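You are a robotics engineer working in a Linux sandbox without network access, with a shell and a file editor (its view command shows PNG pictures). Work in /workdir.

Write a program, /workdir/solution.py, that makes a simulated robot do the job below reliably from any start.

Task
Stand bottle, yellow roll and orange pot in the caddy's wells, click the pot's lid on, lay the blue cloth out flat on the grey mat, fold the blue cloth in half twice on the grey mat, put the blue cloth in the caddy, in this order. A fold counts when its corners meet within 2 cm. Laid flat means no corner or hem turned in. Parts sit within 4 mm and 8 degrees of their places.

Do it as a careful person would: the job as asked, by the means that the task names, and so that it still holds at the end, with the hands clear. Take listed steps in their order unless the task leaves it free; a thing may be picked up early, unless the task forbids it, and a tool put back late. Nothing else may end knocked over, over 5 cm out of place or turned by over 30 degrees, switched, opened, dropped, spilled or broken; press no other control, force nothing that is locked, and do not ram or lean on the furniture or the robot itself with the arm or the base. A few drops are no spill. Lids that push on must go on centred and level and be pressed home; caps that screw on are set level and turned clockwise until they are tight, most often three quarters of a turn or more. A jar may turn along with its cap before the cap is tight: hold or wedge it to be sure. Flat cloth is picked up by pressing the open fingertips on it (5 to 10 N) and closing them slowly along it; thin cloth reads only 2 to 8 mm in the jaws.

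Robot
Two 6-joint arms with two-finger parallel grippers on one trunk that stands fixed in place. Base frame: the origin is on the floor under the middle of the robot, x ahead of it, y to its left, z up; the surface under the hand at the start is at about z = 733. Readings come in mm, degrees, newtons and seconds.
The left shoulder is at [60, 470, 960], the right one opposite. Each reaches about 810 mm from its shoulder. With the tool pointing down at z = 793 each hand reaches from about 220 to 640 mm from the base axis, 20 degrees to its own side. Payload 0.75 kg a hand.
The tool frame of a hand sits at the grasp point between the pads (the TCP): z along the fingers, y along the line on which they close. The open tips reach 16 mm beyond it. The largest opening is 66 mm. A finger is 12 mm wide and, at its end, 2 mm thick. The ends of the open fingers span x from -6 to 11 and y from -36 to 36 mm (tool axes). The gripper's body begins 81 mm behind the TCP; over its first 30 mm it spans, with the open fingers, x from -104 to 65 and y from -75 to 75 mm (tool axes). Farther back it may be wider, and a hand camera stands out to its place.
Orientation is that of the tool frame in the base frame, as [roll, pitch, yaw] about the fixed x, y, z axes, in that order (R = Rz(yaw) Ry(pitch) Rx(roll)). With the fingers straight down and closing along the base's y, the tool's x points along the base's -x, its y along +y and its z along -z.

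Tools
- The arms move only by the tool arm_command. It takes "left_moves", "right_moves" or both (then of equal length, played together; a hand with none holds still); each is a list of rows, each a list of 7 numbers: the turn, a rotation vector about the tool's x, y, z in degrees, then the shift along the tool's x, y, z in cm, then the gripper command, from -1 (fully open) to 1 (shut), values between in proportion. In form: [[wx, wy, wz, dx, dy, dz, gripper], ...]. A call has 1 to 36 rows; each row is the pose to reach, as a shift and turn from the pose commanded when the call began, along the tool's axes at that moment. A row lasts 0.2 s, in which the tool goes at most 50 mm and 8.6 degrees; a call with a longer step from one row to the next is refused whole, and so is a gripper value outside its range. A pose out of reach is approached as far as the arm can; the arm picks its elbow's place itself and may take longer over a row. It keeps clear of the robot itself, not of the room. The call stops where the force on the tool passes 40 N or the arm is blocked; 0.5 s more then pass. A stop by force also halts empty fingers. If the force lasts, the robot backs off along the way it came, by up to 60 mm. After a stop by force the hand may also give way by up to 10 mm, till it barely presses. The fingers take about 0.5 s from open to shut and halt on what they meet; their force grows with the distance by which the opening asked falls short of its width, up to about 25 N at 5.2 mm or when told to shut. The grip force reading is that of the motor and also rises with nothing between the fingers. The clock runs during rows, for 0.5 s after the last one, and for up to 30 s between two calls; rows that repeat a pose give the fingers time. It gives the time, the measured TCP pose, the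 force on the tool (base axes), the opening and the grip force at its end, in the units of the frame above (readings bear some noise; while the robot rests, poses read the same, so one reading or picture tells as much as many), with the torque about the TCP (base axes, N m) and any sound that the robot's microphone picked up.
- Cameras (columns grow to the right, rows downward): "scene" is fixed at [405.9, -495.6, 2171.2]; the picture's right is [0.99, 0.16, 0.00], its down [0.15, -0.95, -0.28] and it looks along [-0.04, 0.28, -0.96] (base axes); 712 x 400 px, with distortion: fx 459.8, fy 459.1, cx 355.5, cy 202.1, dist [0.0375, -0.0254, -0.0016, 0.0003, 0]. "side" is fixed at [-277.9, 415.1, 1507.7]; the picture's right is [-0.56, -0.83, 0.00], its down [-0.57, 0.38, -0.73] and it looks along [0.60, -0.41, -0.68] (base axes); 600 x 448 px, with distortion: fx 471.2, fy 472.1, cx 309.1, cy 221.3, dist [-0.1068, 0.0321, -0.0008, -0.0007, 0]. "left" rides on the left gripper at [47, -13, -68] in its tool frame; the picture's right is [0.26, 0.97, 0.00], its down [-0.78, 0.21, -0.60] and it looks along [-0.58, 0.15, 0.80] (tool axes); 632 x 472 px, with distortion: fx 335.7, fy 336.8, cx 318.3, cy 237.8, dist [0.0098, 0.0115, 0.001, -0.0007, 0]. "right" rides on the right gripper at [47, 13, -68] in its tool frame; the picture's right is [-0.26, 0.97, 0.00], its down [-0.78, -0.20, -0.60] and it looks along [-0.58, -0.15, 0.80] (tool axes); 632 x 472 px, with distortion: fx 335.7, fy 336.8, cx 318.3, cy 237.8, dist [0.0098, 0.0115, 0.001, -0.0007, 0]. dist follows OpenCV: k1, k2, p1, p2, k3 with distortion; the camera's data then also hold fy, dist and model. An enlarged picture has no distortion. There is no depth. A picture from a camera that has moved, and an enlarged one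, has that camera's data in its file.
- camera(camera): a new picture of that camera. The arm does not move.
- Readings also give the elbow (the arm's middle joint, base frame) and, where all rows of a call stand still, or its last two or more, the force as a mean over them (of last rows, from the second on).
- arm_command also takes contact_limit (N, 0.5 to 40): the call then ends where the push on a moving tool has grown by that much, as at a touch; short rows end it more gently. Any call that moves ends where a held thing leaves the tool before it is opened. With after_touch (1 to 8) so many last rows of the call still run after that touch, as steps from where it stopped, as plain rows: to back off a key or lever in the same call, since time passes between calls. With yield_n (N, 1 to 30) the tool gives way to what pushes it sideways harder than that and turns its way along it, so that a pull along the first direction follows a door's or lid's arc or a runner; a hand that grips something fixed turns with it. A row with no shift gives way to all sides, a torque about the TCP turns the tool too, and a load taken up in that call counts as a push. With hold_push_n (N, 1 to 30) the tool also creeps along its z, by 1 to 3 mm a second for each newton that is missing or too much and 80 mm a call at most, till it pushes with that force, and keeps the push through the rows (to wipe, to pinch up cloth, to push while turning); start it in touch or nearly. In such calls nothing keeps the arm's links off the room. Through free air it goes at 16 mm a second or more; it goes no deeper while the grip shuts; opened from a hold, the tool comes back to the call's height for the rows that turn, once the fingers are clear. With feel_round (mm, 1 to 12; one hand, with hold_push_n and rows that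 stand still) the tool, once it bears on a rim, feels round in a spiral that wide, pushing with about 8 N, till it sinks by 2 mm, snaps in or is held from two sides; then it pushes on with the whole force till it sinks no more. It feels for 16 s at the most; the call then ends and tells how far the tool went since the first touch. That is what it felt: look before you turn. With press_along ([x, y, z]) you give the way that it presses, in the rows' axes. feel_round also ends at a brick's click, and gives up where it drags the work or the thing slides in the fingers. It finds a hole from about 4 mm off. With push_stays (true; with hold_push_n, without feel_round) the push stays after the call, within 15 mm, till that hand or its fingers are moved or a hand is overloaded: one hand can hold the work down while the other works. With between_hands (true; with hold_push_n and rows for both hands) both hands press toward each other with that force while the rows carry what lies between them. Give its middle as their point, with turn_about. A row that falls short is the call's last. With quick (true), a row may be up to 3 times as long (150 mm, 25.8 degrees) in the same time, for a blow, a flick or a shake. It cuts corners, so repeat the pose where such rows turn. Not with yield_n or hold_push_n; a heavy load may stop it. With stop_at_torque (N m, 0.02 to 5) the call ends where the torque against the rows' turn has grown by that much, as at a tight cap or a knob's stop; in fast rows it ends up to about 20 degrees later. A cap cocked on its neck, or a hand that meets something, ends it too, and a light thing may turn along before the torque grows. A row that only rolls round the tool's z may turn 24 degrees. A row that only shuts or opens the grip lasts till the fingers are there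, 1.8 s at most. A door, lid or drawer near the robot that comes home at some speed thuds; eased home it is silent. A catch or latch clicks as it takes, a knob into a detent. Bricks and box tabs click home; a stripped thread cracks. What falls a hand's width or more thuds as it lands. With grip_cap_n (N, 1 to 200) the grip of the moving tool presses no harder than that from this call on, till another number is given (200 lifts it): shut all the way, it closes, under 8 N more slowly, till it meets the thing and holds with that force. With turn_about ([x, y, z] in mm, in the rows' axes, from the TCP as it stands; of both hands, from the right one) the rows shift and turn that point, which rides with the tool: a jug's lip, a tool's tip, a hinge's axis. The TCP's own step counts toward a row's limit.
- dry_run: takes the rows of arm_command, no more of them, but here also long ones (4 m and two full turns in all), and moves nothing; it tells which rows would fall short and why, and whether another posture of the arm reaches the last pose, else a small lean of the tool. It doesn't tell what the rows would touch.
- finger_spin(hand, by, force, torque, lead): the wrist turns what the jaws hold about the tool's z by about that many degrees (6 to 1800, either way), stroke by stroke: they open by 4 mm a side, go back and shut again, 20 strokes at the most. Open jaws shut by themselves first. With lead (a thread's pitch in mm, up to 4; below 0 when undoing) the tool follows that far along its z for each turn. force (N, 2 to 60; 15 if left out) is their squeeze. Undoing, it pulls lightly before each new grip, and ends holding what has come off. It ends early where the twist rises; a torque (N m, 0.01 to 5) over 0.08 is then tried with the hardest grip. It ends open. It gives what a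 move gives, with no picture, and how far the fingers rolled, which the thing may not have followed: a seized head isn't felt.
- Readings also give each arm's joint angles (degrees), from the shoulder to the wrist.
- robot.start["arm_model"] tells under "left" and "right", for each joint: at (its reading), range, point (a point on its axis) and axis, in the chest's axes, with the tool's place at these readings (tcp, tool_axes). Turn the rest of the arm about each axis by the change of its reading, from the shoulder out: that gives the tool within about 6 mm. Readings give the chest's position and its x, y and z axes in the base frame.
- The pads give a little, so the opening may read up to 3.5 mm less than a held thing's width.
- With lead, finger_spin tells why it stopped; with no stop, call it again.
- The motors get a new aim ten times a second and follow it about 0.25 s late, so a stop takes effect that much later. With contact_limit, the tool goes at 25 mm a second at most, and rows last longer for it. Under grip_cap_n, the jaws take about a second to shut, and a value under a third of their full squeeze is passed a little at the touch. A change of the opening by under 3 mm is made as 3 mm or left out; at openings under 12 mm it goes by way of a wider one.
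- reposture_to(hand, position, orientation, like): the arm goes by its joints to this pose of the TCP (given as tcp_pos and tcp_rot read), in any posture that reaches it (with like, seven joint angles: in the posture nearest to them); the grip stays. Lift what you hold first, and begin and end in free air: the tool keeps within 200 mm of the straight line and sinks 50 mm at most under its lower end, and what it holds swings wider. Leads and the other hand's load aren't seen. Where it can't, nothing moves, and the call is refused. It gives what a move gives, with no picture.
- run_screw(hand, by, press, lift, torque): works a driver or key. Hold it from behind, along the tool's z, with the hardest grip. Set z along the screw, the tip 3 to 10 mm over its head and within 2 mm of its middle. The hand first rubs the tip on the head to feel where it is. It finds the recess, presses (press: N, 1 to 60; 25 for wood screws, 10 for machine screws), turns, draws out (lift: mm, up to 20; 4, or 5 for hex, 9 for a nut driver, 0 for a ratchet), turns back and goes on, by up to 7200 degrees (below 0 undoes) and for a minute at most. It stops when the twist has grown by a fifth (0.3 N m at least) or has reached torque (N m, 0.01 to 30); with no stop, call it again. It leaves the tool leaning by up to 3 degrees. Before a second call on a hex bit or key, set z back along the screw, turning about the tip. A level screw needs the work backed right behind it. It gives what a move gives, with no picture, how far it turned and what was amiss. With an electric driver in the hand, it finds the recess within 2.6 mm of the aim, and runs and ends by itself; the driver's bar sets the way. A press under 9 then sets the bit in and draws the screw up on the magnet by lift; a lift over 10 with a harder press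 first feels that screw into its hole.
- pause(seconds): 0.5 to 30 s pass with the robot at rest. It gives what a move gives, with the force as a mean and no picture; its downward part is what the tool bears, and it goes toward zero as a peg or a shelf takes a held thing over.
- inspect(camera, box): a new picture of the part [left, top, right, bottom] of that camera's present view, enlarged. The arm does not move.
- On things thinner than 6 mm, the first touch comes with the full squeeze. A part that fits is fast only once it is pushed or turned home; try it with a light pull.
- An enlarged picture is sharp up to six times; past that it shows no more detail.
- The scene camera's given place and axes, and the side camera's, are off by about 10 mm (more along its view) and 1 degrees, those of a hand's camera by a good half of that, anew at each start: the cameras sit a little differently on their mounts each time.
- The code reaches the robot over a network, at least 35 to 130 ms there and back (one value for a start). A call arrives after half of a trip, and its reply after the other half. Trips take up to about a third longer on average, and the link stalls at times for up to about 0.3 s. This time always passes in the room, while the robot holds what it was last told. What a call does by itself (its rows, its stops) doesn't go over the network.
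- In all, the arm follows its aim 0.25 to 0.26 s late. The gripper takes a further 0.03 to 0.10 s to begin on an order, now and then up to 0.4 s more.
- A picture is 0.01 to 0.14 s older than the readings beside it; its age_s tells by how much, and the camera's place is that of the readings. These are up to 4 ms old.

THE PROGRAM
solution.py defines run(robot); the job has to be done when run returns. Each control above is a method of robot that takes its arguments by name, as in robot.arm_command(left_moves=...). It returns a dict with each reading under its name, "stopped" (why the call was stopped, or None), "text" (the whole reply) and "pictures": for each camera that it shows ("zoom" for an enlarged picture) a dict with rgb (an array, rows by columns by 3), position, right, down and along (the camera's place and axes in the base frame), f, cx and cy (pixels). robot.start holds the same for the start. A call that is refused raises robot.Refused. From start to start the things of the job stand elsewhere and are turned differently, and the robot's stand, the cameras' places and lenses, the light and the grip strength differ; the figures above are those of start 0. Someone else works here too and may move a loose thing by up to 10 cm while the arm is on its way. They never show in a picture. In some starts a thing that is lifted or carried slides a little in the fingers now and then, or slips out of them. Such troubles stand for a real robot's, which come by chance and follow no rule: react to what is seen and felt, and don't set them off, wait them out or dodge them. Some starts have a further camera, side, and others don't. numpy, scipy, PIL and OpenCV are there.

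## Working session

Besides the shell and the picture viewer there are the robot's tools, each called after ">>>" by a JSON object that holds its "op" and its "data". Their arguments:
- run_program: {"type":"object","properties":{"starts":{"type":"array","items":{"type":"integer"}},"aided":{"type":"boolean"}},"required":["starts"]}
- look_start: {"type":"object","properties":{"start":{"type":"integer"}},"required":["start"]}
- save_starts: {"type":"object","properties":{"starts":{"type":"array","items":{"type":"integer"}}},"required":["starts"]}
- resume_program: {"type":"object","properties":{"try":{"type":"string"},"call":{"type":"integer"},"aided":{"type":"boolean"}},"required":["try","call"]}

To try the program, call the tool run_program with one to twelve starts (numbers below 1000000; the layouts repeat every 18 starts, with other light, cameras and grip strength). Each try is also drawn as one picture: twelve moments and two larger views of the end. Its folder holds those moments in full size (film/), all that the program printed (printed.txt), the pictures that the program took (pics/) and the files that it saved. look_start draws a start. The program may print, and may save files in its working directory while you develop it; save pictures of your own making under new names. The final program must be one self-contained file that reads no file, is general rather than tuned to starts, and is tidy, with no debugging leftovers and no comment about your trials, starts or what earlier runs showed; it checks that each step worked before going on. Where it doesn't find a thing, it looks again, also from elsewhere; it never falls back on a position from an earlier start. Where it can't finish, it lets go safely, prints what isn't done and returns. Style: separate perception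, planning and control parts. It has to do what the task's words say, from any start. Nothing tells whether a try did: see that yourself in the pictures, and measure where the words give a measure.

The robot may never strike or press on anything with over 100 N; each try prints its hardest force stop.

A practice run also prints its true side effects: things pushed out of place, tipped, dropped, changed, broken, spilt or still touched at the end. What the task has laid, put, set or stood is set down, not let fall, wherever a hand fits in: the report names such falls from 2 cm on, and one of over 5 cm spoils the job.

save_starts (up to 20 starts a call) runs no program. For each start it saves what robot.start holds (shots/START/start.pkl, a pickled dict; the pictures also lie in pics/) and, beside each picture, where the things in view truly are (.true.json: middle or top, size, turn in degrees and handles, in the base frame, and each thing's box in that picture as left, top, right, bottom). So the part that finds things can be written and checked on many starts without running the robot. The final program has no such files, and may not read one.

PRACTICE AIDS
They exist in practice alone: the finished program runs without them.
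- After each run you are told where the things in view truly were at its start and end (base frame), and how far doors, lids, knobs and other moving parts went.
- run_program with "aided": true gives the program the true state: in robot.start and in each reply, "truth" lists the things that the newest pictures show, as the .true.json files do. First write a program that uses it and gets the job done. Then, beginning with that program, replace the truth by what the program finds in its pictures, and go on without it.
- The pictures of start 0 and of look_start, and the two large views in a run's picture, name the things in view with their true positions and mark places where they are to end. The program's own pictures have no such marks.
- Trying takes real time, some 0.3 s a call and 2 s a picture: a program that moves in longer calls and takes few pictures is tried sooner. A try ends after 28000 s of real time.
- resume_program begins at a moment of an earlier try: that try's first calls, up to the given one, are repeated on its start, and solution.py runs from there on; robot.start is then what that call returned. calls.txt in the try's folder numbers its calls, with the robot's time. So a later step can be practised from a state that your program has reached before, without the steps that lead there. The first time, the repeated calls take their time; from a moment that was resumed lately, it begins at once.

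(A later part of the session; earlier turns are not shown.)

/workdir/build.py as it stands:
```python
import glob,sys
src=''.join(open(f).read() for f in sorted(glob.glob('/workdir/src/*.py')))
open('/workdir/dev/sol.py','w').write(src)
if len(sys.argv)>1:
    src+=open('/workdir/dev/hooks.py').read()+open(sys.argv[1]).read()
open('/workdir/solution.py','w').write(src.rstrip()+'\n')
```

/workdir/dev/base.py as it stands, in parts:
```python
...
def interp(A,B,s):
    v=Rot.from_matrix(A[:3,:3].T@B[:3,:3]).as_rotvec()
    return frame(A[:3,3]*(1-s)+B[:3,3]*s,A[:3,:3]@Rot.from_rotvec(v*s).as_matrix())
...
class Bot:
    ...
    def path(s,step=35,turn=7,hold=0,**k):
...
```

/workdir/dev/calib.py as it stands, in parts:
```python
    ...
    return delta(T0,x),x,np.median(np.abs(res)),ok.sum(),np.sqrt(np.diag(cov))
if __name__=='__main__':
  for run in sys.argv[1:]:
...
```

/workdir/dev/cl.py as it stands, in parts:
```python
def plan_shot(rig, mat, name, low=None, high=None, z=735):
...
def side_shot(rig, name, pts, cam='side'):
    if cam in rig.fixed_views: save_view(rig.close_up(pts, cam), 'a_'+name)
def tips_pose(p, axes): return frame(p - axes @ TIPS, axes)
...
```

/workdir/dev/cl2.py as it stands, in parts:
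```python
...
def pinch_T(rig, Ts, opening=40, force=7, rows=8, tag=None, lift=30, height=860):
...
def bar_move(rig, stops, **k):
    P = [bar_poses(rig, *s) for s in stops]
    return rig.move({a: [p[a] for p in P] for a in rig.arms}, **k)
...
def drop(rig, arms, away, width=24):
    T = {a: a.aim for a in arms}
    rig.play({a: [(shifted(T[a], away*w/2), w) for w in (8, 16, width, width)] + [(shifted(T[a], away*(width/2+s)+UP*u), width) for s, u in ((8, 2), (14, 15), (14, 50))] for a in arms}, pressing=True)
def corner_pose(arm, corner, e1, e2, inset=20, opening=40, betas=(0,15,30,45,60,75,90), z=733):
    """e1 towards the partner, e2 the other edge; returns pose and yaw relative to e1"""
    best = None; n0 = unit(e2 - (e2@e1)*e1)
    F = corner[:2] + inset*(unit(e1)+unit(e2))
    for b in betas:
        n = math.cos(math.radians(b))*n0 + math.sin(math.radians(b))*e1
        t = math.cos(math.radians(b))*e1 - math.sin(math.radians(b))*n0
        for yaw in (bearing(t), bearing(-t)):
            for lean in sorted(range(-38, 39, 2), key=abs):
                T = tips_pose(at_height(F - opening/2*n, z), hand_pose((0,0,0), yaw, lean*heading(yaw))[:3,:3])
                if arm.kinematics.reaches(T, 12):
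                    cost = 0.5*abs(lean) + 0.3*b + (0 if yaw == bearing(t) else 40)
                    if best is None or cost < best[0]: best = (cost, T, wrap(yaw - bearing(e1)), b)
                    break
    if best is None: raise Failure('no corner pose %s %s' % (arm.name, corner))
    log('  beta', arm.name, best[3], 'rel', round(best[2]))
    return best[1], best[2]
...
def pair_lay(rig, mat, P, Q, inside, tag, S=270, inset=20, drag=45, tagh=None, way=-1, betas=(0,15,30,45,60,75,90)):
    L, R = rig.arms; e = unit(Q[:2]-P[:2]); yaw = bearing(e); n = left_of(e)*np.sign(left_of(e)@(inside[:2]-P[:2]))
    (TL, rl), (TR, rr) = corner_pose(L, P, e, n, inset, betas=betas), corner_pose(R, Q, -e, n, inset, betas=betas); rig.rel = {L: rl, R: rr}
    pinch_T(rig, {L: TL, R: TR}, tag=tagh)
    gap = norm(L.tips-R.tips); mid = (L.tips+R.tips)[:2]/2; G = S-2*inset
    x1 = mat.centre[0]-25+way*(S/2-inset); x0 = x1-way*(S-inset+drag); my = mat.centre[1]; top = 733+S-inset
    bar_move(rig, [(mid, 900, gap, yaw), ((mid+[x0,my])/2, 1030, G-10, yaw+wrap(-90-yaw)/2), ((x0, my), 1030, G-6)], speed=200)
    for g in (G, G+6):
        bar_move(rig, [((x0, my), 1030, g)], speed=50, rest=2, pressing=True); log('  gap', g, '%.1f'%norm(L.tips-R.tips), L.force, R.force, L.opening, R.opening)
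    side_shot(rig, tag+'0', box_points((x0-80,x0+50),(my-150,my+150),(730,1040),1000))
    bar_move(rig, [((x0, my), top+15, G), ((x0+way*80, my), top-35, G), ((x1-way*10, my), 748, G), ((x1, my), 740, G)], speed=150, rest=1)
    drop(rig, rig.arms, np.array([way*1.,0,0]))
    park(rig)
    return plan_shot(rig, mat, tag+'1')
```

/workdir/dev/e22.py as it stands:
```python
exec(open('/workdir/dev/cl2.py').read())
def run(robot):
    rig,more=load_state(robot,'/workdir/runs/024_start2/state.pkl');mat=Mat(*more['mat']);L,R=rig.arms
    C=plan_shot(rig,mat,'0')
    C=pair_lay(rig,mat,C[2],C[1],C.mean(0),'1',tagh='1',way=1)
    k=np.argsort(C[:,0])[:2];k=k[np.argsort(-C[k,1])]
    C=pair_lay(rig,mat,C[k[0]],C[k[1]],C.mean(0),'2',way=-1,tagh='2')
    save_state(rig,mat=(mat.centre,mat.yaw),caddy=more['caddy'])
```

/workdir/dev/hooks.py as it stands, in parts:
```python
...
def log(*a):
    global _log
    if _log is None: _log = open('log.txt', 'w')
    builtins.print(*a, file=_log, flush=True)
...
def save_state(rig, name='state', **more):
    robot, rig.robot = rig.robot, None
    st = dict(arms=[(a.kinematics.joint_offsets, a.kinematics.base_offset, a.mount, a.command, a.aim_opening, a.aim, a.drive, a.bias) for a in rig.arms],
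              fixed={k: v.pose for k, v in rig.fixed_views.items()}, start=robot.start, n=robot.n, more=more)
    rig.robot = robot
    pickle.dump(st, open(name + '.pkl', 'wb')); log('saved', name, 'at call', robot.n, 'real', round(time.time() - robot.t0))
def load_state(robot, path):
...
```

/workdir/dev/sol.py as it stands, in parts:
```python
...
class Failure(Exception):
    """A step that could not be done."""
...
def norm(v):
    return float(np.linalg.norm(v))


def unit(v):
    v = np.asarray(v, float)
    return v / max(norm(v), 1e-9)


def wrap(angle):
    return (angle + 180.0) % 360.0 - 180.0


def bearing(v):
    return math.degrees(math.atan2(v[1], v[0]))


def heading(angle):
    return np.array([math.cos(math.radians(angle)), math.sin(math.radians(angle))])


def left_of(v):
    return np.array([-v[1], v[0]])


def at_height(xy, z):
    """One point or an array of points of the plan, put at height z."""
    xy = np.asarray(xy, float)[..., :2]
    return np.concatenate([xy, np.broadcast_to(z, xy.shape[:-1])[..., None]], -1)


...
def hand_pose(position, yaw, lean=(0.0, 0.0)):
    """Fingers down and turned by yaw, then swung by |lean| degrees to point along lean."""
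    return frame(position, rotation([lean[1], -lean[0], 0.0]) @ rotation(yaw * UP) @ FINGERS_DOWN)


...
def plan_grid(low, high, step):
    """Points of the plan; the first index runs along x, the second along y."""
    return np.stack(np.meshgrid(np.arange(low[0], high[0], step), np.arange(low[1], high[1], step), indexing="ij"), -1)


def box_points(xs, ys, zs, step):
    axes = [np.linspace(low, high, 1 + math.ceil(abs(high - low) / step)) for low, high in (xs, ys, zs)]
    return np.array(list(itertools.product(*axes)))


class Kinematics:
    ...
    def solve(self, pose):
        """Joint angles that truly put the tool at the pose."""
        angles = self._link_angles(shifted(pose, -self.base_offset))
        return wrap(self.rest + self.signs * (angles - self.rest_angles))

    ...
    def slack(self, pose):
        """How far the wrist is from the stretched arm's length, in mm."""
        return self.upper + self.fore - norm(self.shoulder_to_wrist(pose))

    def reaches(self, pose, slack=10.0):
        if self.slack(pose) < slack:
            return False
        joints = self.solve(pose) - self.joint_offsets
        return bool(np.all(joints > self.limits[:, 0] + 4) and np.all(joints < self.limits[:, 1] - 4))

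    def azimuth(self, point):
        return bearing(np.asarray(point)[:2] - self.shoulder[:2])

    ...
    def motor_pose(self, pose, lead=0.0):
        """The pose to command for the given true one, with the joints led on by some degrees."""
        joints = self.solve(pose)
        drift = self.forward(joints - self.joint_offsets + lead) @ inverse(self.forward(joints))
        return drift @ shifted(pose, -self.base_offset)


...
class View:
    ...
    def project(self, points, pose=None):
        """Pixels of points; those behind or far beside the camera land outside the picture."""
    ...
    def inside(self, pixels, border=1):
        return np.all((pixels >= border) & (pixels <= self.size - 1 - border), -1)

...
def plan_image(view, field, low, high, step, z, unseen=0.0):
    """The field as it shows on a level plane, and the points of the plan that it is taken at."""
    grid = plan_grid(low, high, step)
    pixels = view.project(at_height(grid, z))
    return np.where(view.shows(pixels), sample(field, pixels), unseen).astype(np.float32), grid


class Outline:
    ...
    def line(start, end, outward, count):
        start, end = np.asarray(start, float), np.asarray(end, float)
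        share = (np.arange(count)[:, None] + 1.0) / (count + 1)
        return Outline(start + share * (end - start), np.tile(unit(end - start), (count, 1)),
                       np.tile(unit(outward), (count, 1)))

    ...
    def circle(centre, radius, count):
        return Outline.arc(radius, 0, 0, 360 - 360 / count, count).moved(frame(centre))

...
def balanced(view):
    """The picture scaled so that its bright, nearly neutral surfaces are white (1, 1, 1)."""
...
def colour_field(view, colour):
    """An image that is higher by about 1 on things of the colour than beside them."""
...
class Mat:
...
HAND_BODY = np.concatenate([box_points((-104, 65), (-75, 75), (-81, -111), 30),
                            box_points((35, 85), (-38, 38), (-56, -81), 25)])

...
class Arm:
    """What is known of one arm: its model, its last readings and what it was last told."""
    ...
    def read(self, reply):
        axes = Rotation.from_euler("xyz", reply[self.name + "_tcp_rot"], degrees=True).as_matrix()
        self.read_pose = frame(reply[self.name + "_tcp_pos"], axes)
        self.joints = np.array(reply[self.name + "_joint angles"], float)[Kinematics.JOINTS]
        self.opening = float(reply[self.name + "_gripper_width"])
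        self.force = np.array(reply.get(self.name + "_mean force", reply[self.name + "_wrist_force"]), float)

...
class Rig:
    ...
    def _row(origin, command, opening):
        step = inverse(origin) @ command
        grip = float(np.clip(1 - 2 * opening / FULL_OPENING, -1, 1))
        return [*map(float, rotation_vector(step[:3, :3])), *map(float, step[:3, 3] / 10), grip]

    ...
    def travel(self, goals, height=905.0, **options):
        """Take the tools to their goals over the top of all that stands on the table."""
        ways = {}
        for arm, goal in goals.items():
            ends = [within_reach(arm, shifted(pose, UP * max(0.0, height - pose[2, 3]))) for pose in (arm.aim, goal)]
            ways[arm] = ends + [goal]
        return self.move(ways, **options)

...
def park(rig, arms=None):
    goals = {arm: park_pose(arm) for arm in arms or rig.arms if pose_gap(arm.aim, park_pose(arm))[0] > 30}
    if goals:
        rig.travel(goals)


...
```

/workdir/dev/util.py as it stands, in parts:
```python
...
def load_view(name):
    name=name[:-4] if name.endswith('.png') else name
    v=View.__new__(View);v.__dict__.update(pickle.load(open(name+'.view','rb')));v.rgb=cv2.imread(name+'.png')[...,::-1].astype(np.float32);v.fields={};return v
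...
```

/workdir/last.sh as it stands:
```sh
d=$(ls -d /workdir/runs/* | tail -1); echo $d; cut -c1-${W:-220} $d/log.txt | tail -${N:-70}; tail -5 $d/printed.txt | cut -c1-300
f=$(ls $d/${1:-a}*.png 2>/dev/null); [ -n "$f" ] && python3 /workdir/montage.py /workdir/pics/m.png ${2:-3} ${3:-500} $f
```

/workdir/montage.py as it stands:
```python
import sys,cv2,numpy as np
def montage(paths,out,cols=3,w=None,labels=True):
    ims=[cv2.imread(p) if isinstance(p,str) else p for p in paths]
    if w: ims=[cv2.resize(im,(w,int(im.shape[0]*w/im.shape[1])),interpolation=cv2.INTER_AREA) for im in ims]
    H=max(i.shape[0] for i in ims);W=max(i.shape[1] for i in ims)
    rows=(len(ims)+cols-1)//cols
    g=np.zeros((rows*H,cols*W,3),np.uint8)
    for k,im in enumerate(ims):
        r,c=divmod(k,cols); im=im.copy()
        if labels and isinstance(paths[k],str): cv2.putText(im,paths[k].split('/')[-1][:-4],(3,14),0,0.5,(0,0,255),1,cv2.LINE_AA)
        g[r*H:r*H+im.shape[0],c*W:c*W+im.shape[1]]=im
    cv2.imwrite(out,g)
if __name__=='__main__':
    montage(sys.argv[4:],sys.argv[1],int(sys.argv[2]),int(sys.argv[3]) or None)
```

View /workdir/pics/m.png

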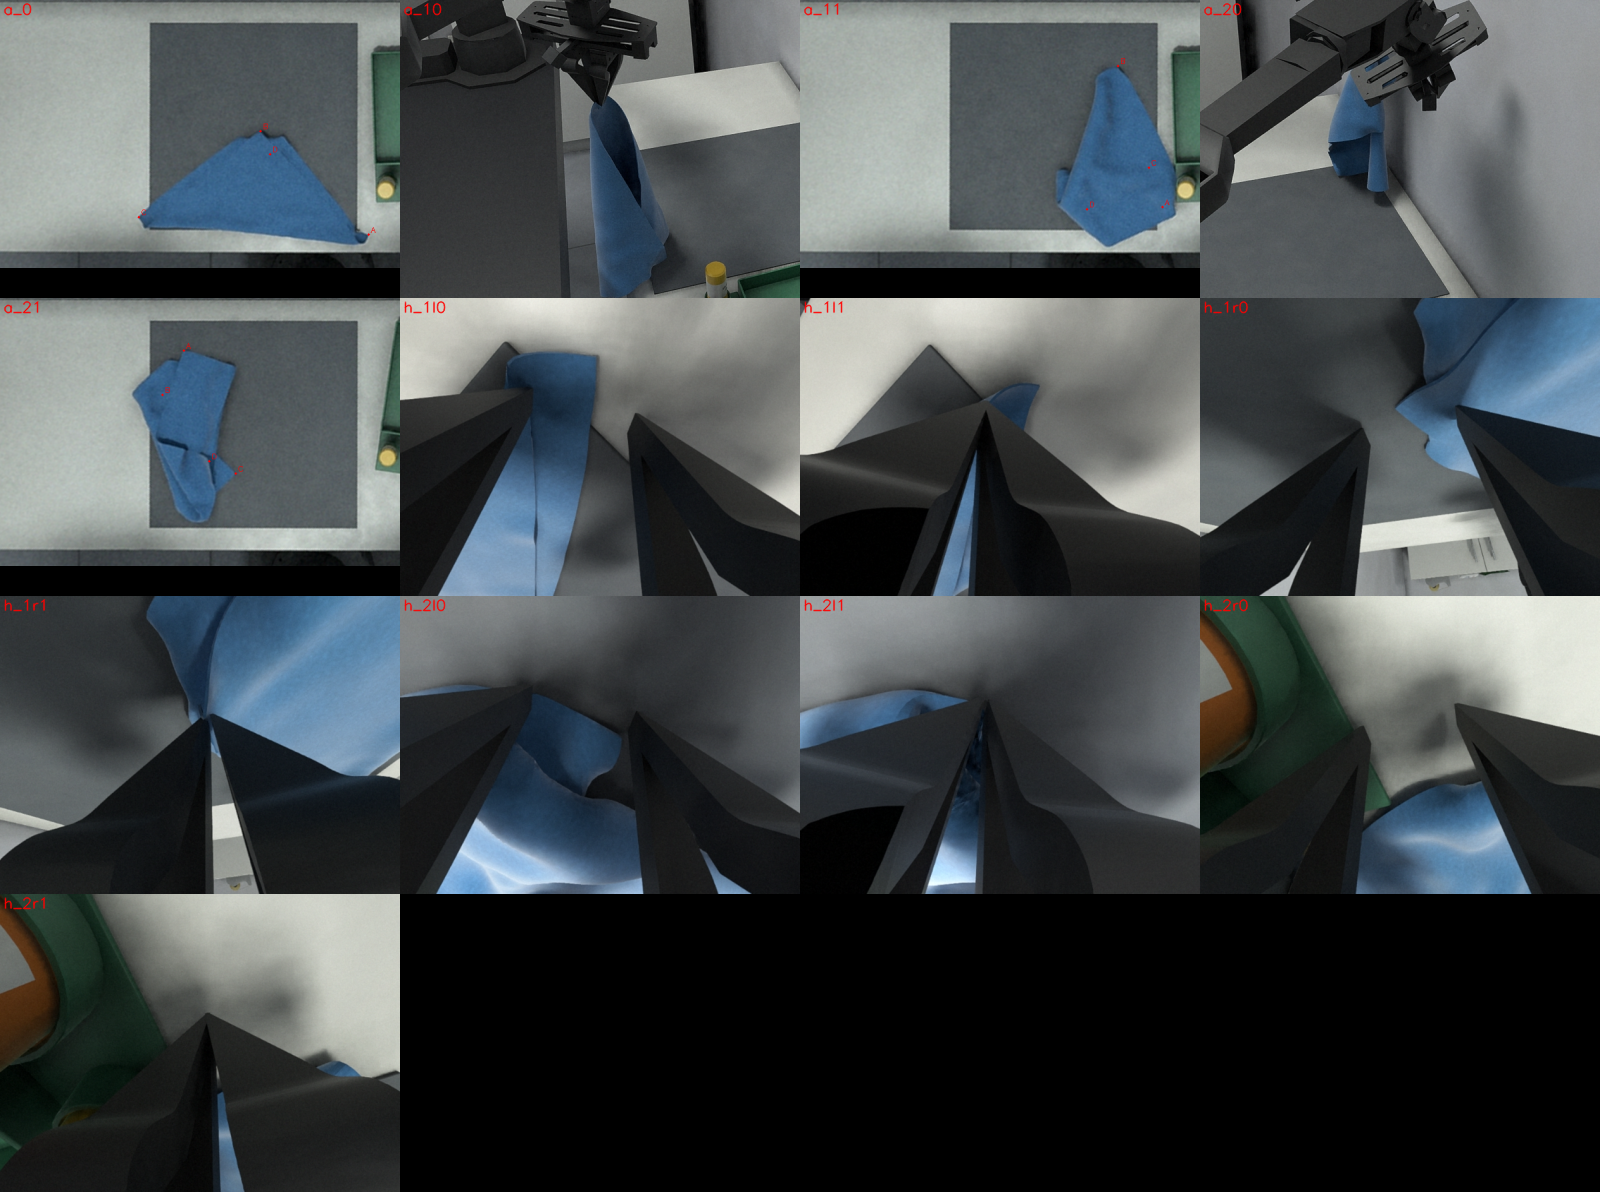

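```bash
cd /workdir; grep "550" runs/026_start2/log.txt | cut -c1-900; python3 - <<'EOF'
import sys,pickle;sys.path.insert(0,'dev')
from sol import *
np.set_printoptions(precision=1,suppress=True)
st=pickle.load(open('runs/024_start2/state.pkl','rb'))
a=Arm('left',st['start']);k=a.kinematics
print(k.limits.T,k.shoulder,k.upper,k.fore,k.hand)
for p in ((270,143,1030),(270,143,998),(350,143,948),(560,143,748)):
    T=hand_pose(p,-90,8*heading(-90));print(p,k.solve(T),k.slack(T))
EOF
sed -n 548,552p runs/026_start2/calls.txt | cut -c1-200
```

```text
   [text] 550 ['left hand out of reach, approached as far as the arm can: row 5 (row 5: joint 2 at its end (1 is at the shoulder); short by 4.0 mm and 0.0 degrees)', 'right hand out of reach, approached as far as the arm can: row 5 (row 5: joint 2 at its end (1 is at the shoulder); short by 5.0 mm and 0.0 degrees)']
[[-175. -104.    2. -175. -105. -175.]
 [ 175.   70.  178.  175.  126.  175.]] [ 60.1 470.1 960.2] 305.8223994412443 300.0184327670552 199.74230898835634
(270, 143, 1030) [ 54.9   1.5  94.4   4.7  77.6 -35.9] 152.79760647571158
(270, 143, 998) [ 54.9   2.4  99.5   4.8  71.7 -36.4] 170.93180169060128
(350, 143, 948) [ 45.9  14.1  93.5   6.1  66.8 -46.3] 149.69390218568492
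(560, 143, 748) [ 30.9  64.5  42.9   7.4  68.7 -61.6] 23.012684688034824
548 582.6 s inspect
549 586.9 s arm_command
550 588.5 s arm_command
551 592.5 s arm_command
552 592.6 s inspect
```

```bash
cd /workdir; cat > dev/e23.py <<'EOF'
exec(open('/workdir/dev/cl2.py').read())
def run(robot):
    rig,more=load_state(robot,'/workdir/runs/024_start2/state.pkl');mat=Mat(*more['mat']);L,R=rig.arms
    def poses(gap,yl,yr,lean):
        return {a:tips_pose(np.array([380,a.side*gap/2,900.]),hand_pose((0,0,0),y,lean*heading(-90*a.side))[:3,:3]) for a,y in ((L,yl),(R,yr))}
    for k,(yl,yr) in enumerate(((-90,90),(0,0),(90,-90))):
        rig.travel(poses(340,yl,yr,0),opening=40)
        side_shot(rig,'s%d'%k,box_points((250,500),(-300,300),(900,1150),1000));side_shot(rig,'t%d'%k,box_points((250,500),(-300,300),(900,1150),1000),'scene')
        for lean in (0,10,20,30):
            gaps=list(range(320,59,-10));rows={a.name+'_moves':[rig._row(a.command,a.kinematics.motor_pose(poses(g,yl,yr,lean)[a]),40) for g in gaps] for a in rig.arms}
            t=robot.dry_run(**rows)['text'];import re
            m=re.search(r'row (\d+)',t);log(yl,yr,lean,m and gaps[int(m.group(1))-1],t[:130].replace('\n',' '))
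EOF
python3 build.py dev/e23.py
```

```text
(no output)
```

>>> {"op": "resume_program", "data": {"try": "024_start2", "call": 530, "aided": true}}

```text
start 2: the program ran to its end; ended at 573 s after 22 calls; force stops 0; side effects: none; picture: runs/027_start2/film.png
truly, at the start (base frame, mm): caddy middle [476.0, -285.0, 745.0], turned 93.0 degrees; small cleaner bottle middle [351.0, 305.0, 782.0], turned 11.0 degrees; bag roll middle [495.0, 275.0, 772.0], turned 150.0 degrees; shard pot middle [299.0, 460.0, 760.0], turned 9.0 degrees; shard pot lid middle [477.0, 379.0, 743.0], turned 96.0 degrees; blue cloth middle [643.0, 373.0, 747.0], its own corners [[682.0, 446.0, 731.0], [636.0, 381.0, 731.0], [554.0, 298.0, 731.0], [687.0, 349.0, 731.0]], 20% lying open; grey mat top [475.0, 29.0, 733.0], turned -90.0 degrees; caddy top [511.0, -283.0, 734.0], turned 93.0 degrees
truly, at the end (base frame, mm): caddy middle [476.0, -283.0, 745.0], turned 92.0 degrees; small cleaner bottle middle [381.0, -357.0, 786.0], turned 50.0 degrees; bag roll middle [376.0, -209.0, 776.0], turned 84.0 degrees; shard pot middle [377.0, -281.0, 764.0], turned -44.0 degrees; shard pot lid middle [377.0, -281.0, 801.0], turned 94.0 degrees; blue cloth middle [351.0, 22.0, 736.0], its own corners [[282.0, -176.0, 731.0], [467.0, 15.0, 741.0], [312.0, 234.0, 731.0], [425.0, 0.0, 734.0]], 53% lying open; grey mat top [475.0, 29.0, 733.0], turned -90.0 degrees; caddy top [511.0, -282.0, 734.0], turned 92.0 degrees; blue tablet carton middle [268.0, -555.0, 738.0], turned 3.0 degrees
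```

```bash
cd /workdir; bash last.sh "[ah]" 3 530
```

```text
/workdir/runs/027_start2
-90 90 0 None every row is in reach
-90 90 10 110 right hand would fall short: row 22 (row 22: the arm would meet the other arm; short by 5.0 mm and 0.0 degrees; another posture of
-90 90 20 60 left hand would fall short: row 27 (row 27: the arm would meet the other arm; short by 4.0 mm and 0.0 degrees; another posture of 
-90 90 30 None every row is in reach
0 0 0 None every row is in reach
0 0 10 None every row is in reach
0 0 20 None every row is in reach
0 0 30 None every row is in reach
90 -90 0 90 left hand would fall short: row 24 (row 24: the arm would meet the other arm; short by 5.0 mm and 0.0 degrees; another posture of 
90 -90 10 None every row is in reach
90 -90 20 None every row is in reach
90 -90 30 None every row is in reach
```

View /workdir/pics/m.png

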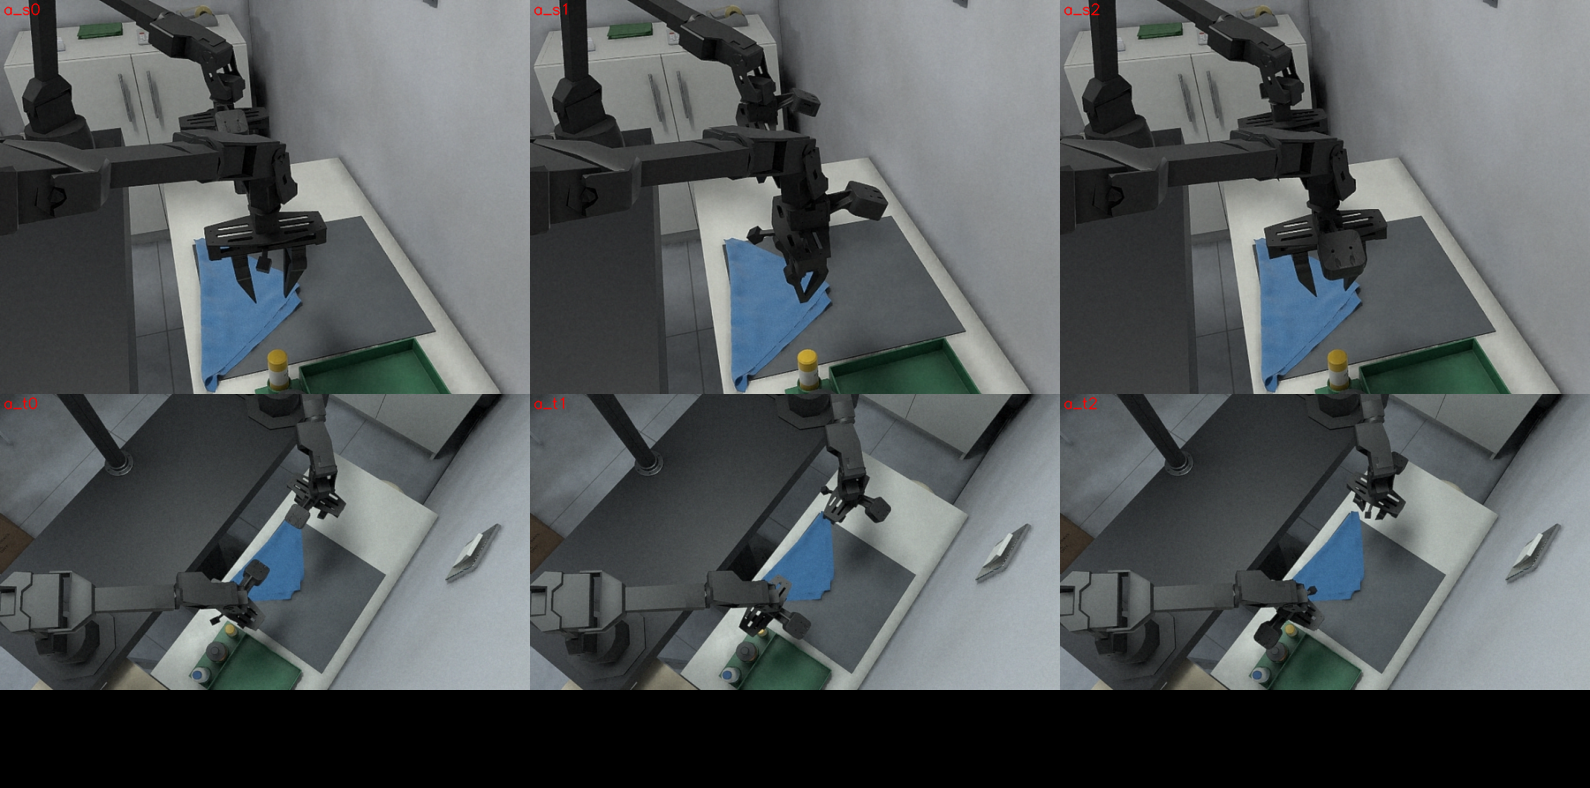

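```bash
cd /workdir; python3 - <<'EOF'
s=open('src/40_planning.py').read()
s=s.replace("""                            box_points((35, 85), (-38, 38), (-56, -81), 25)])""","""                            box_points((-126, -70), (-30, 30), (-95, -150), 30),
                            box_points((35, 75), (-30, 30), (-56, -81), 25)])""")
open('src/40_planning.py','w').write(s)
EOF
cat > src/30_cloth_sight.py <<'EOF'
# =============================================================================
# Perception: the cloth's outline
# =============================================================================

CLOTH_SIDE = 270.0
CLOTH_Z = 735.0


class Corner:
    """A point of an outline, with the ways that the outline goes on from it."""

    def __init__(self, point, ahead, behind):
        self.point, self.ahead, self.behind = point, ahead, behind
        self.angle = (bearing(behind) - bearing(ahead)) % 360
        self.inward = heading(bearing(ahead) + self.angle / 2)


class Cloth:
    """The cloth as it shows from above: its outline runs anticlockwise, a point every mm."""

    def __init__(self, outline):
        closed = np.concatenate([outline, outline[:1]])
        gone = np.concatenate([[0], np.cumsum(np.linalg.norm(np.diff(closed, axis=0), axis=1))])
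        self.outline = np.stack([np.interp(np.arange(0, gone[-1]), gone, closed[:, k]) for k in (0, 1)], 1)
        moments = cv2.moments(self.outline.astype(np.float32))
        self.area, self.centre = moments["m00"], np.array([moments["m10"], moments["m01"]]) / moments["m00"]

    def depth(self, xy):
        """How far the point lies inside the outline."""
        return cv2.pointPolygonTest(self.outline.astype(np.float32), (float(xy[0]), float(xy[1])), True)

    def corner_at(self, index, span=30):
        near = self.outline[(index + np.arange(-span, span + 1)) % len(self.outline)]
        return Corner(near[span], unit(near[-span // 2:].mean(0) - near[span]), unit(near[:span // 2].mean(0) - near[span]))

    def corners(self, widest=135.0, span=22):
        """The outline's points, sharpest first."""
        ahead, behind = (np.roll(self.outline, shift, 0) - self.outline for shift in (-span, span))
        angles = np.degrees(np.arctan2(*behind.T[::-1]) - np.arctan2(*ahead.T[::-1])) % 360
        angles = ndimage.gaussian_filter1d(angles, 1.5, mode="wrap")
        sharpest = (angles == ndimage.minimum_filter1d(angles, span + 1, mode="wrap")) & (angles < widest)
        return sorted((self.corner_at(index) for index in np.flatnonzero(sharpest)), key=lambda corner: corner.angle)


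def find_cloth(view, low, high, z=CLOTH_Z):
    """The largest blue patch of the part of the plan, or None."""
    image = balanced(view)
    tint = (image[..., 2] - image[..., 0]) / (image[..., 2] + 0.04) * (colour_field(view, "blue") > 0.3)
    plan, grid = plan_image(view, tint, low, high, 1.0, z)
    patches, count = ndimage.label(ndimage.binary_opening(plan > 0.36, iterations=2))
    sizes = np.bincount(patches.ravel(), minlength=2)[1:]
    if sizes.max() < 0.08 * CLOTH_SIDE ** 2:
        return None
    patch = ndimage.binary_dilation(patches == sizes.argmax() + 1, iterations=3, mask=plan > 0.36)
    fine = cv2.resize(cv2.GaussianBlur(patch.astype(np.float32), (0, 0), 1.0), None, fx=3, fy=3)
    contours = cv2.findContours((fine > 0.45).astype(np.uint8), cv2.RETR_EXTERNAL, cv2.CHAIN_APPROX_NONE)[0]
    outline = grid[0, 0] + (max(contours, key=len)[:, 0, ::-1] - 1) / 3
    outline = ndimage.gaussian_filter1d(outline, 2.0, axis=0, mode="wrap")
    return Cloth(outline if cv2.contourArea(outline.astype(np.float32), True) > 0 else outline[::-1])


EOF
python3 build.py; cat dev/util.py | head -30; cat > dev/t30.py <<'EOF'
import sys,glob;sys.path.insert(0,'/workdir/dev')
from util import *
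from sol import *
def drawc(v,c,low,high,name=''):
    P=plan_grid(low,high,1.0);px=v.project(at_height(P,735)).astype(np.float32)
    im=np.ascontiguousarray(cv2.remap(v.rgb,px[...,0],px[...,1],cv2.INTER_CUBIC)[::-1,::-1,::-1]).clip(0,255).astype(np.uint8)
    U=lambda q:(int(round(high[1]-1-q[1])),int(round(high[0]-1-q[0])))
    if c:
        for q in c.outline[::3]: cv2.circle(im,U(q),0,(0,255,255))
        for k in c.corners():
            cv2.line(im,U(k.point),U(k.point+20*k.inward),(0,0,255));cv2.putText(im,'%d'%k.angle,U(k.point),0,.4,(0,0,255))
        cv2.putText(im,'%s %.2f'%(name,c.area/270**2),(3,14),0,.5,(0,0,255))
    return im
if __name__=='__main__':
    ims=[]
    for f in sum([sorted(glob.glob(p)) for p in sys.argv[1:]],[]):
        v=load_view(f[:-5]);low,high=np.array([225,-230]),np.array([700,480]);c=find_cloth(v,low,high);ims.append(drawc(v,c,low,high,f[5:-5]))
    while len(ims)%2: ims.append(ims[0]*0)
    cv2.imwrite('/workdir/pics/m.png',cv2.vconcat([cv2.hconcat(ims[k:k+2]) for k in range(0,len(ims),2)]))
EOF
python3 dev/t30.py runs/024_start2/v_[13].view runs/026_start2/v_?1.view
```

```text
import sys,pickle,glob,os; sys.path.insert(0,'/workdir/dev')
from sol import *
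np.set_printoptions(precision=1,suppress=True,linewidth=200)
def load_view(name):
    name=name[:-4] if name.endswith('.png') else name
    v=View.__new__(View);v.__dict__.update(pickle.load(open(name+'.view','rb')));v.rgb=cv2.imread(name+'.png')[...,::-1].astype(np.float32);v.fields={};return v
def warp(v,P):
    px=v.project(P).astype(np.float32);return cv2.remap(v.rgb,px[...,0],px[...,1],cv2.INTER_CUBIC)
def out(name,ims,cols=None):
    if isinstance(ims,list):
        h=max(i.shape[0] for i in ims);w=max(i.shape[1] for i in ims);cols=cols or len(ims)
        ims=[np.pad(i if i.ndim==3 else np.dstack([i]*3),((0,h-i.shape[0]),(0,w-i.shape[1]),(0,0))) for i in ims]
        while len(ims)%cols: ims.append(ims[0]*0)
        ims=np.vstack([np.hstack(ims[k:k+cols]) for k in range(0,len(ims),cols)])
    cv2.imwrite('/workdir/pics/'+name+'.png',np.clip(ims,0,255).astype(np.uint8)[...,::-1])
def draw(im,px,c=(255,0,0),r=1):
    for p in np.reshape(px,(-1,2)): cv2.circle(im,tuple(int(round(a)) for a in p),r,c,-1)
import json
def pic(path):
    p=json.load(open(path[:-4]+'.json'));p['rgb']=cv2.imread(path)[...,::-1];return p
```

View /workdir/pics/m.png

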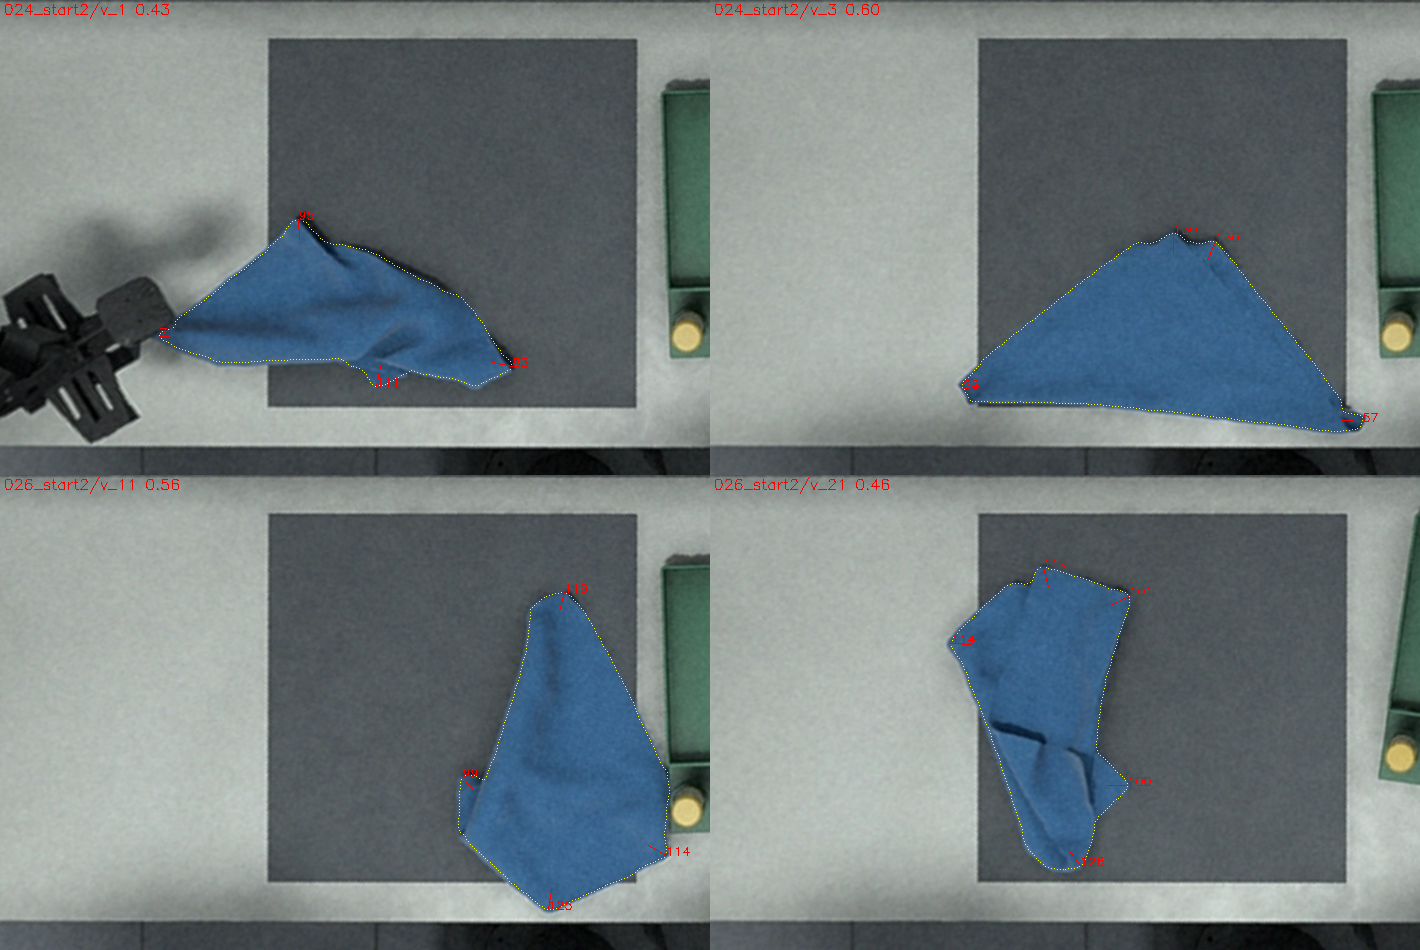

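```bash
cd /workdir; python3 - <<'EOF'
s=open('dev/cl2.py').read()
s=s[:s.index('def corner_pose')]
s+='''
def corner_pose(arm, corner, e1, e2, inset=20, opening=40, betas=(0,15,30,45,60,75,90), z=733, roll=5, least=10):
    best = None; n0 = unit(e2 - (e2@e1)*e1)
    F = corner[:2] + inset*(unit(e1)+unit(e2))
    for b in betas:
        n = math.cos(math.radians(b))*n0 + math.sin(math.radians(b))*e1
        t = math.cos(math.radians(b))*e1 - math.sin(math.radians(b))*n0
        yaw = bearing(t)
        for lean in range(least, 42, 2):
            T = tips_pose(at_height(F - opening/2*n, z + opening/2*math.radians(roll)), hand_pose((0,0,0), yaw, lean*t + roll*n)[:3,:3])
            if arm.kinematics.reaches(T, 12):
                cost = 0.5*abs(lean) + 0.3*b
                if best is None or cost < best[0]: best = (cost, T, wrap(yaw - bearing(e1)), b)
                break
    if best is None: raise Failure('no corner pose %s %s' % (arm.name, corner))
    log('  beta', arm.name, best[3], 'rel', round(best[2]))
    return best[1], best[2]
def bar_poses(rig, mid, z, gap, yaw=-90, least=12):
    out = {}
    for a in rig.arms:
        p = at_height(np.array(mid) - a.side*gap/2*heading(yaw), z); y = yaw if a.side > 0 else yaw + 180
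        for l in range(0, 90, 2):
            lean = least*heading(y) + l*heading(a.kinematics.azimuth(p))
            T = tips_pose(p, hand_pose((0,0,0), y + rig.rel[a], lean)[:3,:3])
            if a.kinematics.reaches(T, 12): break
        else: raise Failure('bar %s' % p)
        out[a] = T
    return out
def pair_lay(rig, mat, P, Q, inside, tag, S=280, inset=20, drag=45, tagh=None, way=-1, betas=(0,15,30,45,60,75,90), roll=5):
    L, R = rig.arms; e = unit(Q[:2]-P[:2]); yaw = bearing(e); n = left_of(e)*np.sign(left_of(e)@(inside[:2]-P[:2]))
    if norm(Q[:2]-P[:2]) < 245: raise Failure('too near')
    (TL, rl), (TR, rr) = corner_pose(L, P, e, n, inset, betas=betas, roll=roll), corner_pose(R, Q, -e, n, inset, betas=betas, roll=roll); rig.rel = {L: rl, R: rr}
    pinch_T(rig, {L: TL, R: TR}, tag=tagh, lift=20)
    for k in range(3):
        miss = {a: T for a, T in ((L, TL), (R, TR)) if a.opening < 0.8}
        if miss: pinch_T(rig, {a: corner_pose(a, *((P, e) if a is L else (Q, -e)), n, inset+3*k, betas=betas, roll=roll+5*(k+1))[0] for a in miss}, lift=20, height=0)
    if min(L.opening, R.opening) < 0.8: raise Failure('missed')
    gap = norm(L.tips-R.tips); mid = (L.tips+R.tips)[:2]/2; G = S-2*inset
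    x1 = mat.centre[0]-20+way*(S/2-inset); x0 = x1-way*(S-inset+drag); my = mat.centre[1]; top = 733+S-inset
    bar_move(rig, [(mid, 900, gap, yaw), ((mid+[x0,my])/2, 1030, G-10, yaw+wrap(-90-yaw)/2), ((x0, my), 1030, G-6)], speed=200)
    for g in (G, G+8, G+16):
        bar_move(rig, [((x0, my), 1030, g)], speed=50, rest=2, pressing=True); log('  gap', g, '%.1f'%norm(L.tips-R.tips), L.force, R.force, L.opening, R.opening)
    side_shot(rig, tag+'0', box_points((x0-80,x0+50),(my-150,my+150),(730,1040),1000))
    bar_move(rig, [((x0, my), top+15, G), ((x0+way*80, my), top-35, G), ((x1-way*10, my), 748, G), ((x1, my), 740, G)], speed=150, rest=1)
    drop(rig, rig.arms, np.array([way*1.,0,0]))
    park(rig)
    return plan_shot(rig, mat, tag+'1')
'''
open('dev/cl2.py','w').write(s)
EOF
cat > dev/e22.py <<'EOF'
exec(open('/workdir/dev/cl2.py').read())
def run(robot):
    rig,more=load_state(robot,'/workdir/runs/024_start2/state.pkl');mat=Mat(*more['mat']);L,R=rig.arms
    C=plan_shot(rig,mat,'0')
    try:
        C=pair_lay(rig,mat,C[2],C[1],C.mean(0),'1',tagh='1',way=1)
        k=np.argsort(C[:,0])[:2];k=k[np.argsort(-C[k,1])]
        C=pair_lay(rig,mat,C[k[0]],C[k[1]],C.mean(0),'2',way=-1,tagh='2')
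    except Failure as e: log('FAIL',e)
    save_state(rig,mat=(mat.centre,mat.yaw),caddy=more['caddy'])
EOF
python3 build.py dev/e22.py
```

```text
(no output)
```

>>> {"op": "resume_program", "data": {"try": "024_start2", "call": 530, "aided": true}}

```text
start 2: the program ran to its end; ended at 595 s after 24 calls; force stops 0; side effects: none; picture: runs/028_start2/film.png
truly, at the start (base frame, mm): caddy middle [476.0, -285.0, 745.0], turned 93.0 degrees; small cleaner bottle middle [351.0, 305.0, 782.0], turned 11.0 degrees; bag roll middle [495.0, 275.0, 772.0], turned 150.0 degrees; shard pot middle [299.0, 460.0, 760.0], turned 9.0 degrees; shard pot lid middle [477.0, 379.0, 743.0], turned 96.0 degrees; blue cloth middle [643.0, 373.0, 747.0], its own corners [[682.0, 446.0, 731.0], [636.0, 381.0, 731.0], [554.0, 298.0, 731.0], [687.0, 349.0, 731.0]], 20% lying open; grey mat top [475.0, 29.0, 733.0], turned -90.0 degrees; caddy top [511.0, -283.0, 734.0], turned 93.0 degrees
truly, at the end (base frame, mm): caddy middle [476.0, -283.0, 745.0], turned 92.0 degrees; small cleaner bottle middle [381.0, -357.0, 786.0], turned 50.0 degrees; bag roll middle [376.0, -209.0, 776.0], turned 84.0 degrees; shard pot middle [377.0, -281.0, 764.0], turned -44.0 degrees; shard pot lid middle [377.0, -281.0, 801.0], turned 94.0 degrees; blue cloth middle [505.0, -31.0, 736.0], its own corners [[334.0, -161.0, 733.0], [596.0, -96.0, 739.0], [584.0, 171.0, 734.0], [557.0, -88.0, 734.0]], 52% lying open; grey mat top [475.0, 29.0, 733.0], turned -90.0 degrees; caddy top [511.0, -282.0, 734.0], turned 92.0 degrees; blue tablet carton middle [268.0, -555.0, 738.0], turned 3.0 degrees
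```

```bash
cd /workdir; bash last.sh "[ah]" 4 400
```

```text
/workdir/runs/028_start2
0 [[283, -176, 731], [468, 13, 741], [314, 233, 731], [426, -1, 734]] 0.53 sides [227. 266. 268. 260.]
  beta left 0 rel 0
  beta right 45 rel -45
  pressed left [326.3 214.8 734.9] want [325.5 216.7 734.7] F [-1.9  2.3 10.9] depth 5.3 lean 11
  pressed right [462.   18.6 737.9] want [460.3  15.1 734.7] F [-6.  -7.9  6.7] depth 4.2 lean 20
  lifted left open 1.9
  lifted right open 2.4
  gap 240 235.7 [-0.3 -4.2 -1.1] [-0.2  5.2  0.8] 1.9 2.4
  gap 248 237.7 [  1.8 -10.2   0.3] [ 1.2 10.   0.9] 1.9 2.4
  gap 256 239.1 [  1.4 -12.6   0.6] [ 1.4 12.9  0.9] 1.9 2.6
   [text] 552 ['left hand out of reach, approached as far as the arm can: row 5 (row 5: joint 2 at its end (1 is at the shoulder); short by 4.0 mm and 0.0 degrees)', 'right hand out of reach, approached as far as the arm
11 [[335, -161, 733], [597, -97, 739], [585, 169, 734], [558, -89, 734]] 0.52 sides [235. 270. 267. 260.]
FAIL too near
saved state at call 554 real 48
```

View /workdir/pics/m.png

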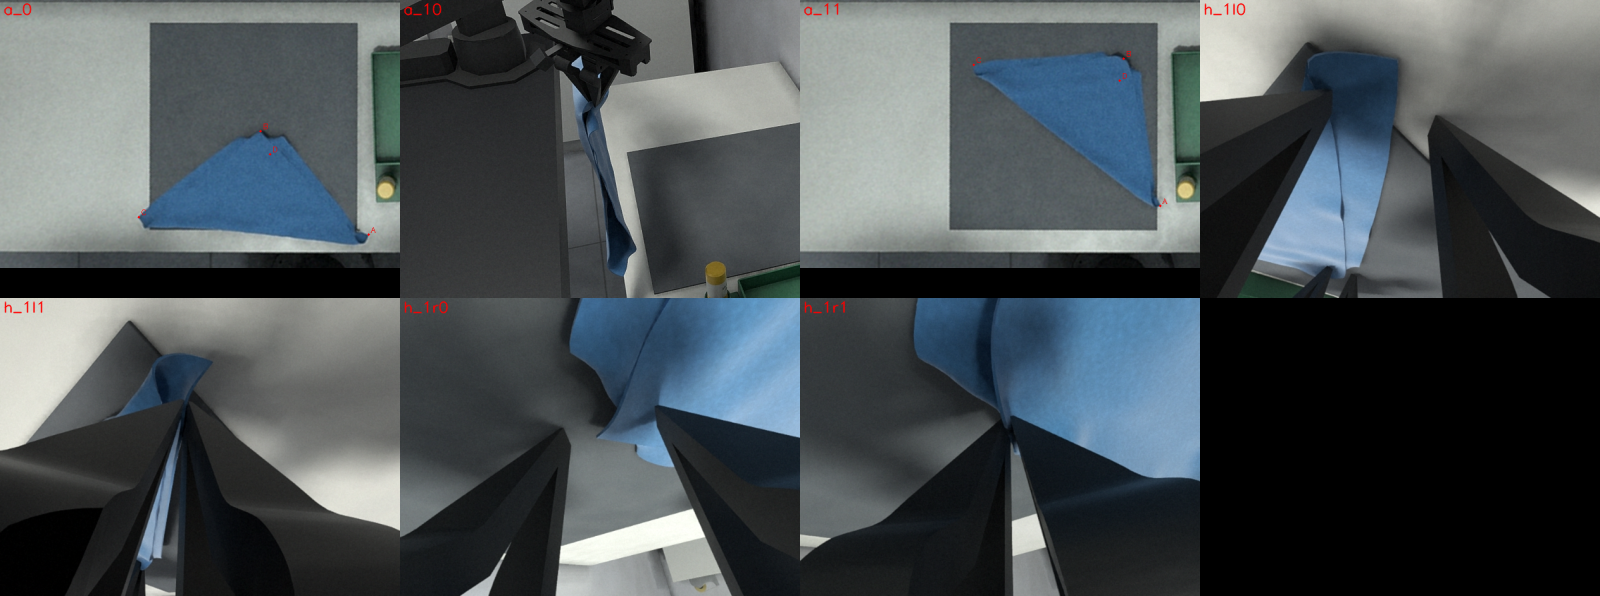

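```bash
cd /workdir; python3 - <<'EOF'
s=open('dev/cl2.py').read()
s=s.replace("roll=5, least=10):","roll=5, least=10, deep=0):").replace("F - opening/2*n, z","F + (deep - opening/2)*n, z")
s=s.replace("betas=(0,15,30,45,60,75,90), roll=5):\n    L, R","betas=(0,15,30,45,60,75,90), roll=5, deep=(0,0)):\n    L, R")
s=s.replace("corner_pose(L, P, e, n, inset, betas=betas, roll=roll), corner_pose(R, Q, -e, n, inset, betas=betas, roll=roll);","corner_pose(L, P, e, n, inset, betas=betas, roll=roll*(not deep[0]), deep=deep[0]), corner_pose(R, Q, -e, n, inset, betas=betas, roll=roll*(not deep[1]), deep=deep[1]);")
s=s.replace("G = S-2*inset","G = S-2*inset-0.7*max(deep)").replace("for g in (G, G+8, G+16):","for g in (G, G+6):").replace("S=280","S=270")
open('dev/cl2.py','w').write(s)
EOF
sed -i "s/tagh='1',way=1)/tagh='1',way=1,deep=(0,24))/" dev/e22.py; python3 build.py dev/e22.py
```

```text
(no output)
```

>>> {"op": "resume_program", "data": {"try": "024_start2", "call": 530, "aided": true}}

```text
start 2: the program ran to its end; ended at 659 s after 59 calls; force stops 0; side effects: none; picture: runs/029_start2/film.png
truly, at the start (base frame, mm): caddy middle [476.0, -285.0, 745.0], turned 93.0 degrees; small cleaner bottle middle [351.0, 305.0, 782.0], turned 11.0 degrees; bag roll middle [495.0, 275.0, 772.0], turned 150.0 degrees; shard pot middle [299.0, 460.0, 760.0], turned 9.0 degrees; shard pot lid middle [477.0, 379.0, 743.0], turned 96.0 degrees; blue cloth middle [643.0, 373.0, 747.0], its own corners [[682.0, 446.0, 731.0], [636.0, 381.0, 731.0], [554.0, 298.0, 731.0], [687.0, 349.0, 731.0]], 20% lying open; grey mat top [475.0, 29.0, 733.0], turned -90.0 degrees; caddy top [511.0, -283.0, 734.0], turned 93.0 degrees
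truly, at the end (base frame, mm): caddy middle [476.0, -283.0, 745.0], turned 92.0 degrees; small cleaner bottle middle [381.0, -357.0, 786.0], turned 50.0 degrees; bag roll middle [376.0, -209.0, 776.0], turned 84.0 degrees; shard pot middle [377.0, -281.0, 764.0], turned -44.0 degrees; shard pot lid middle [377.0, -281.0, 801.0], turned 94.0 degrees; blue cloth middle [467.0, 30.0, 736.0], its own corners [[313.0, -95.0, 734.0], [565.0, -87.0, 734.0], [623.0, 167.0, 738.0], [330.0, 174.0, 745.0]], 94% lying open; grey mat top [475.0, 29.0, 733.0], turned -90.0 degrees; caddy top [511.0, -282.0, 734.0], turned 92.0 degrees; blue tablet carton middle [268.0, -555.0, 738.0], turned 3.0 degrees
```

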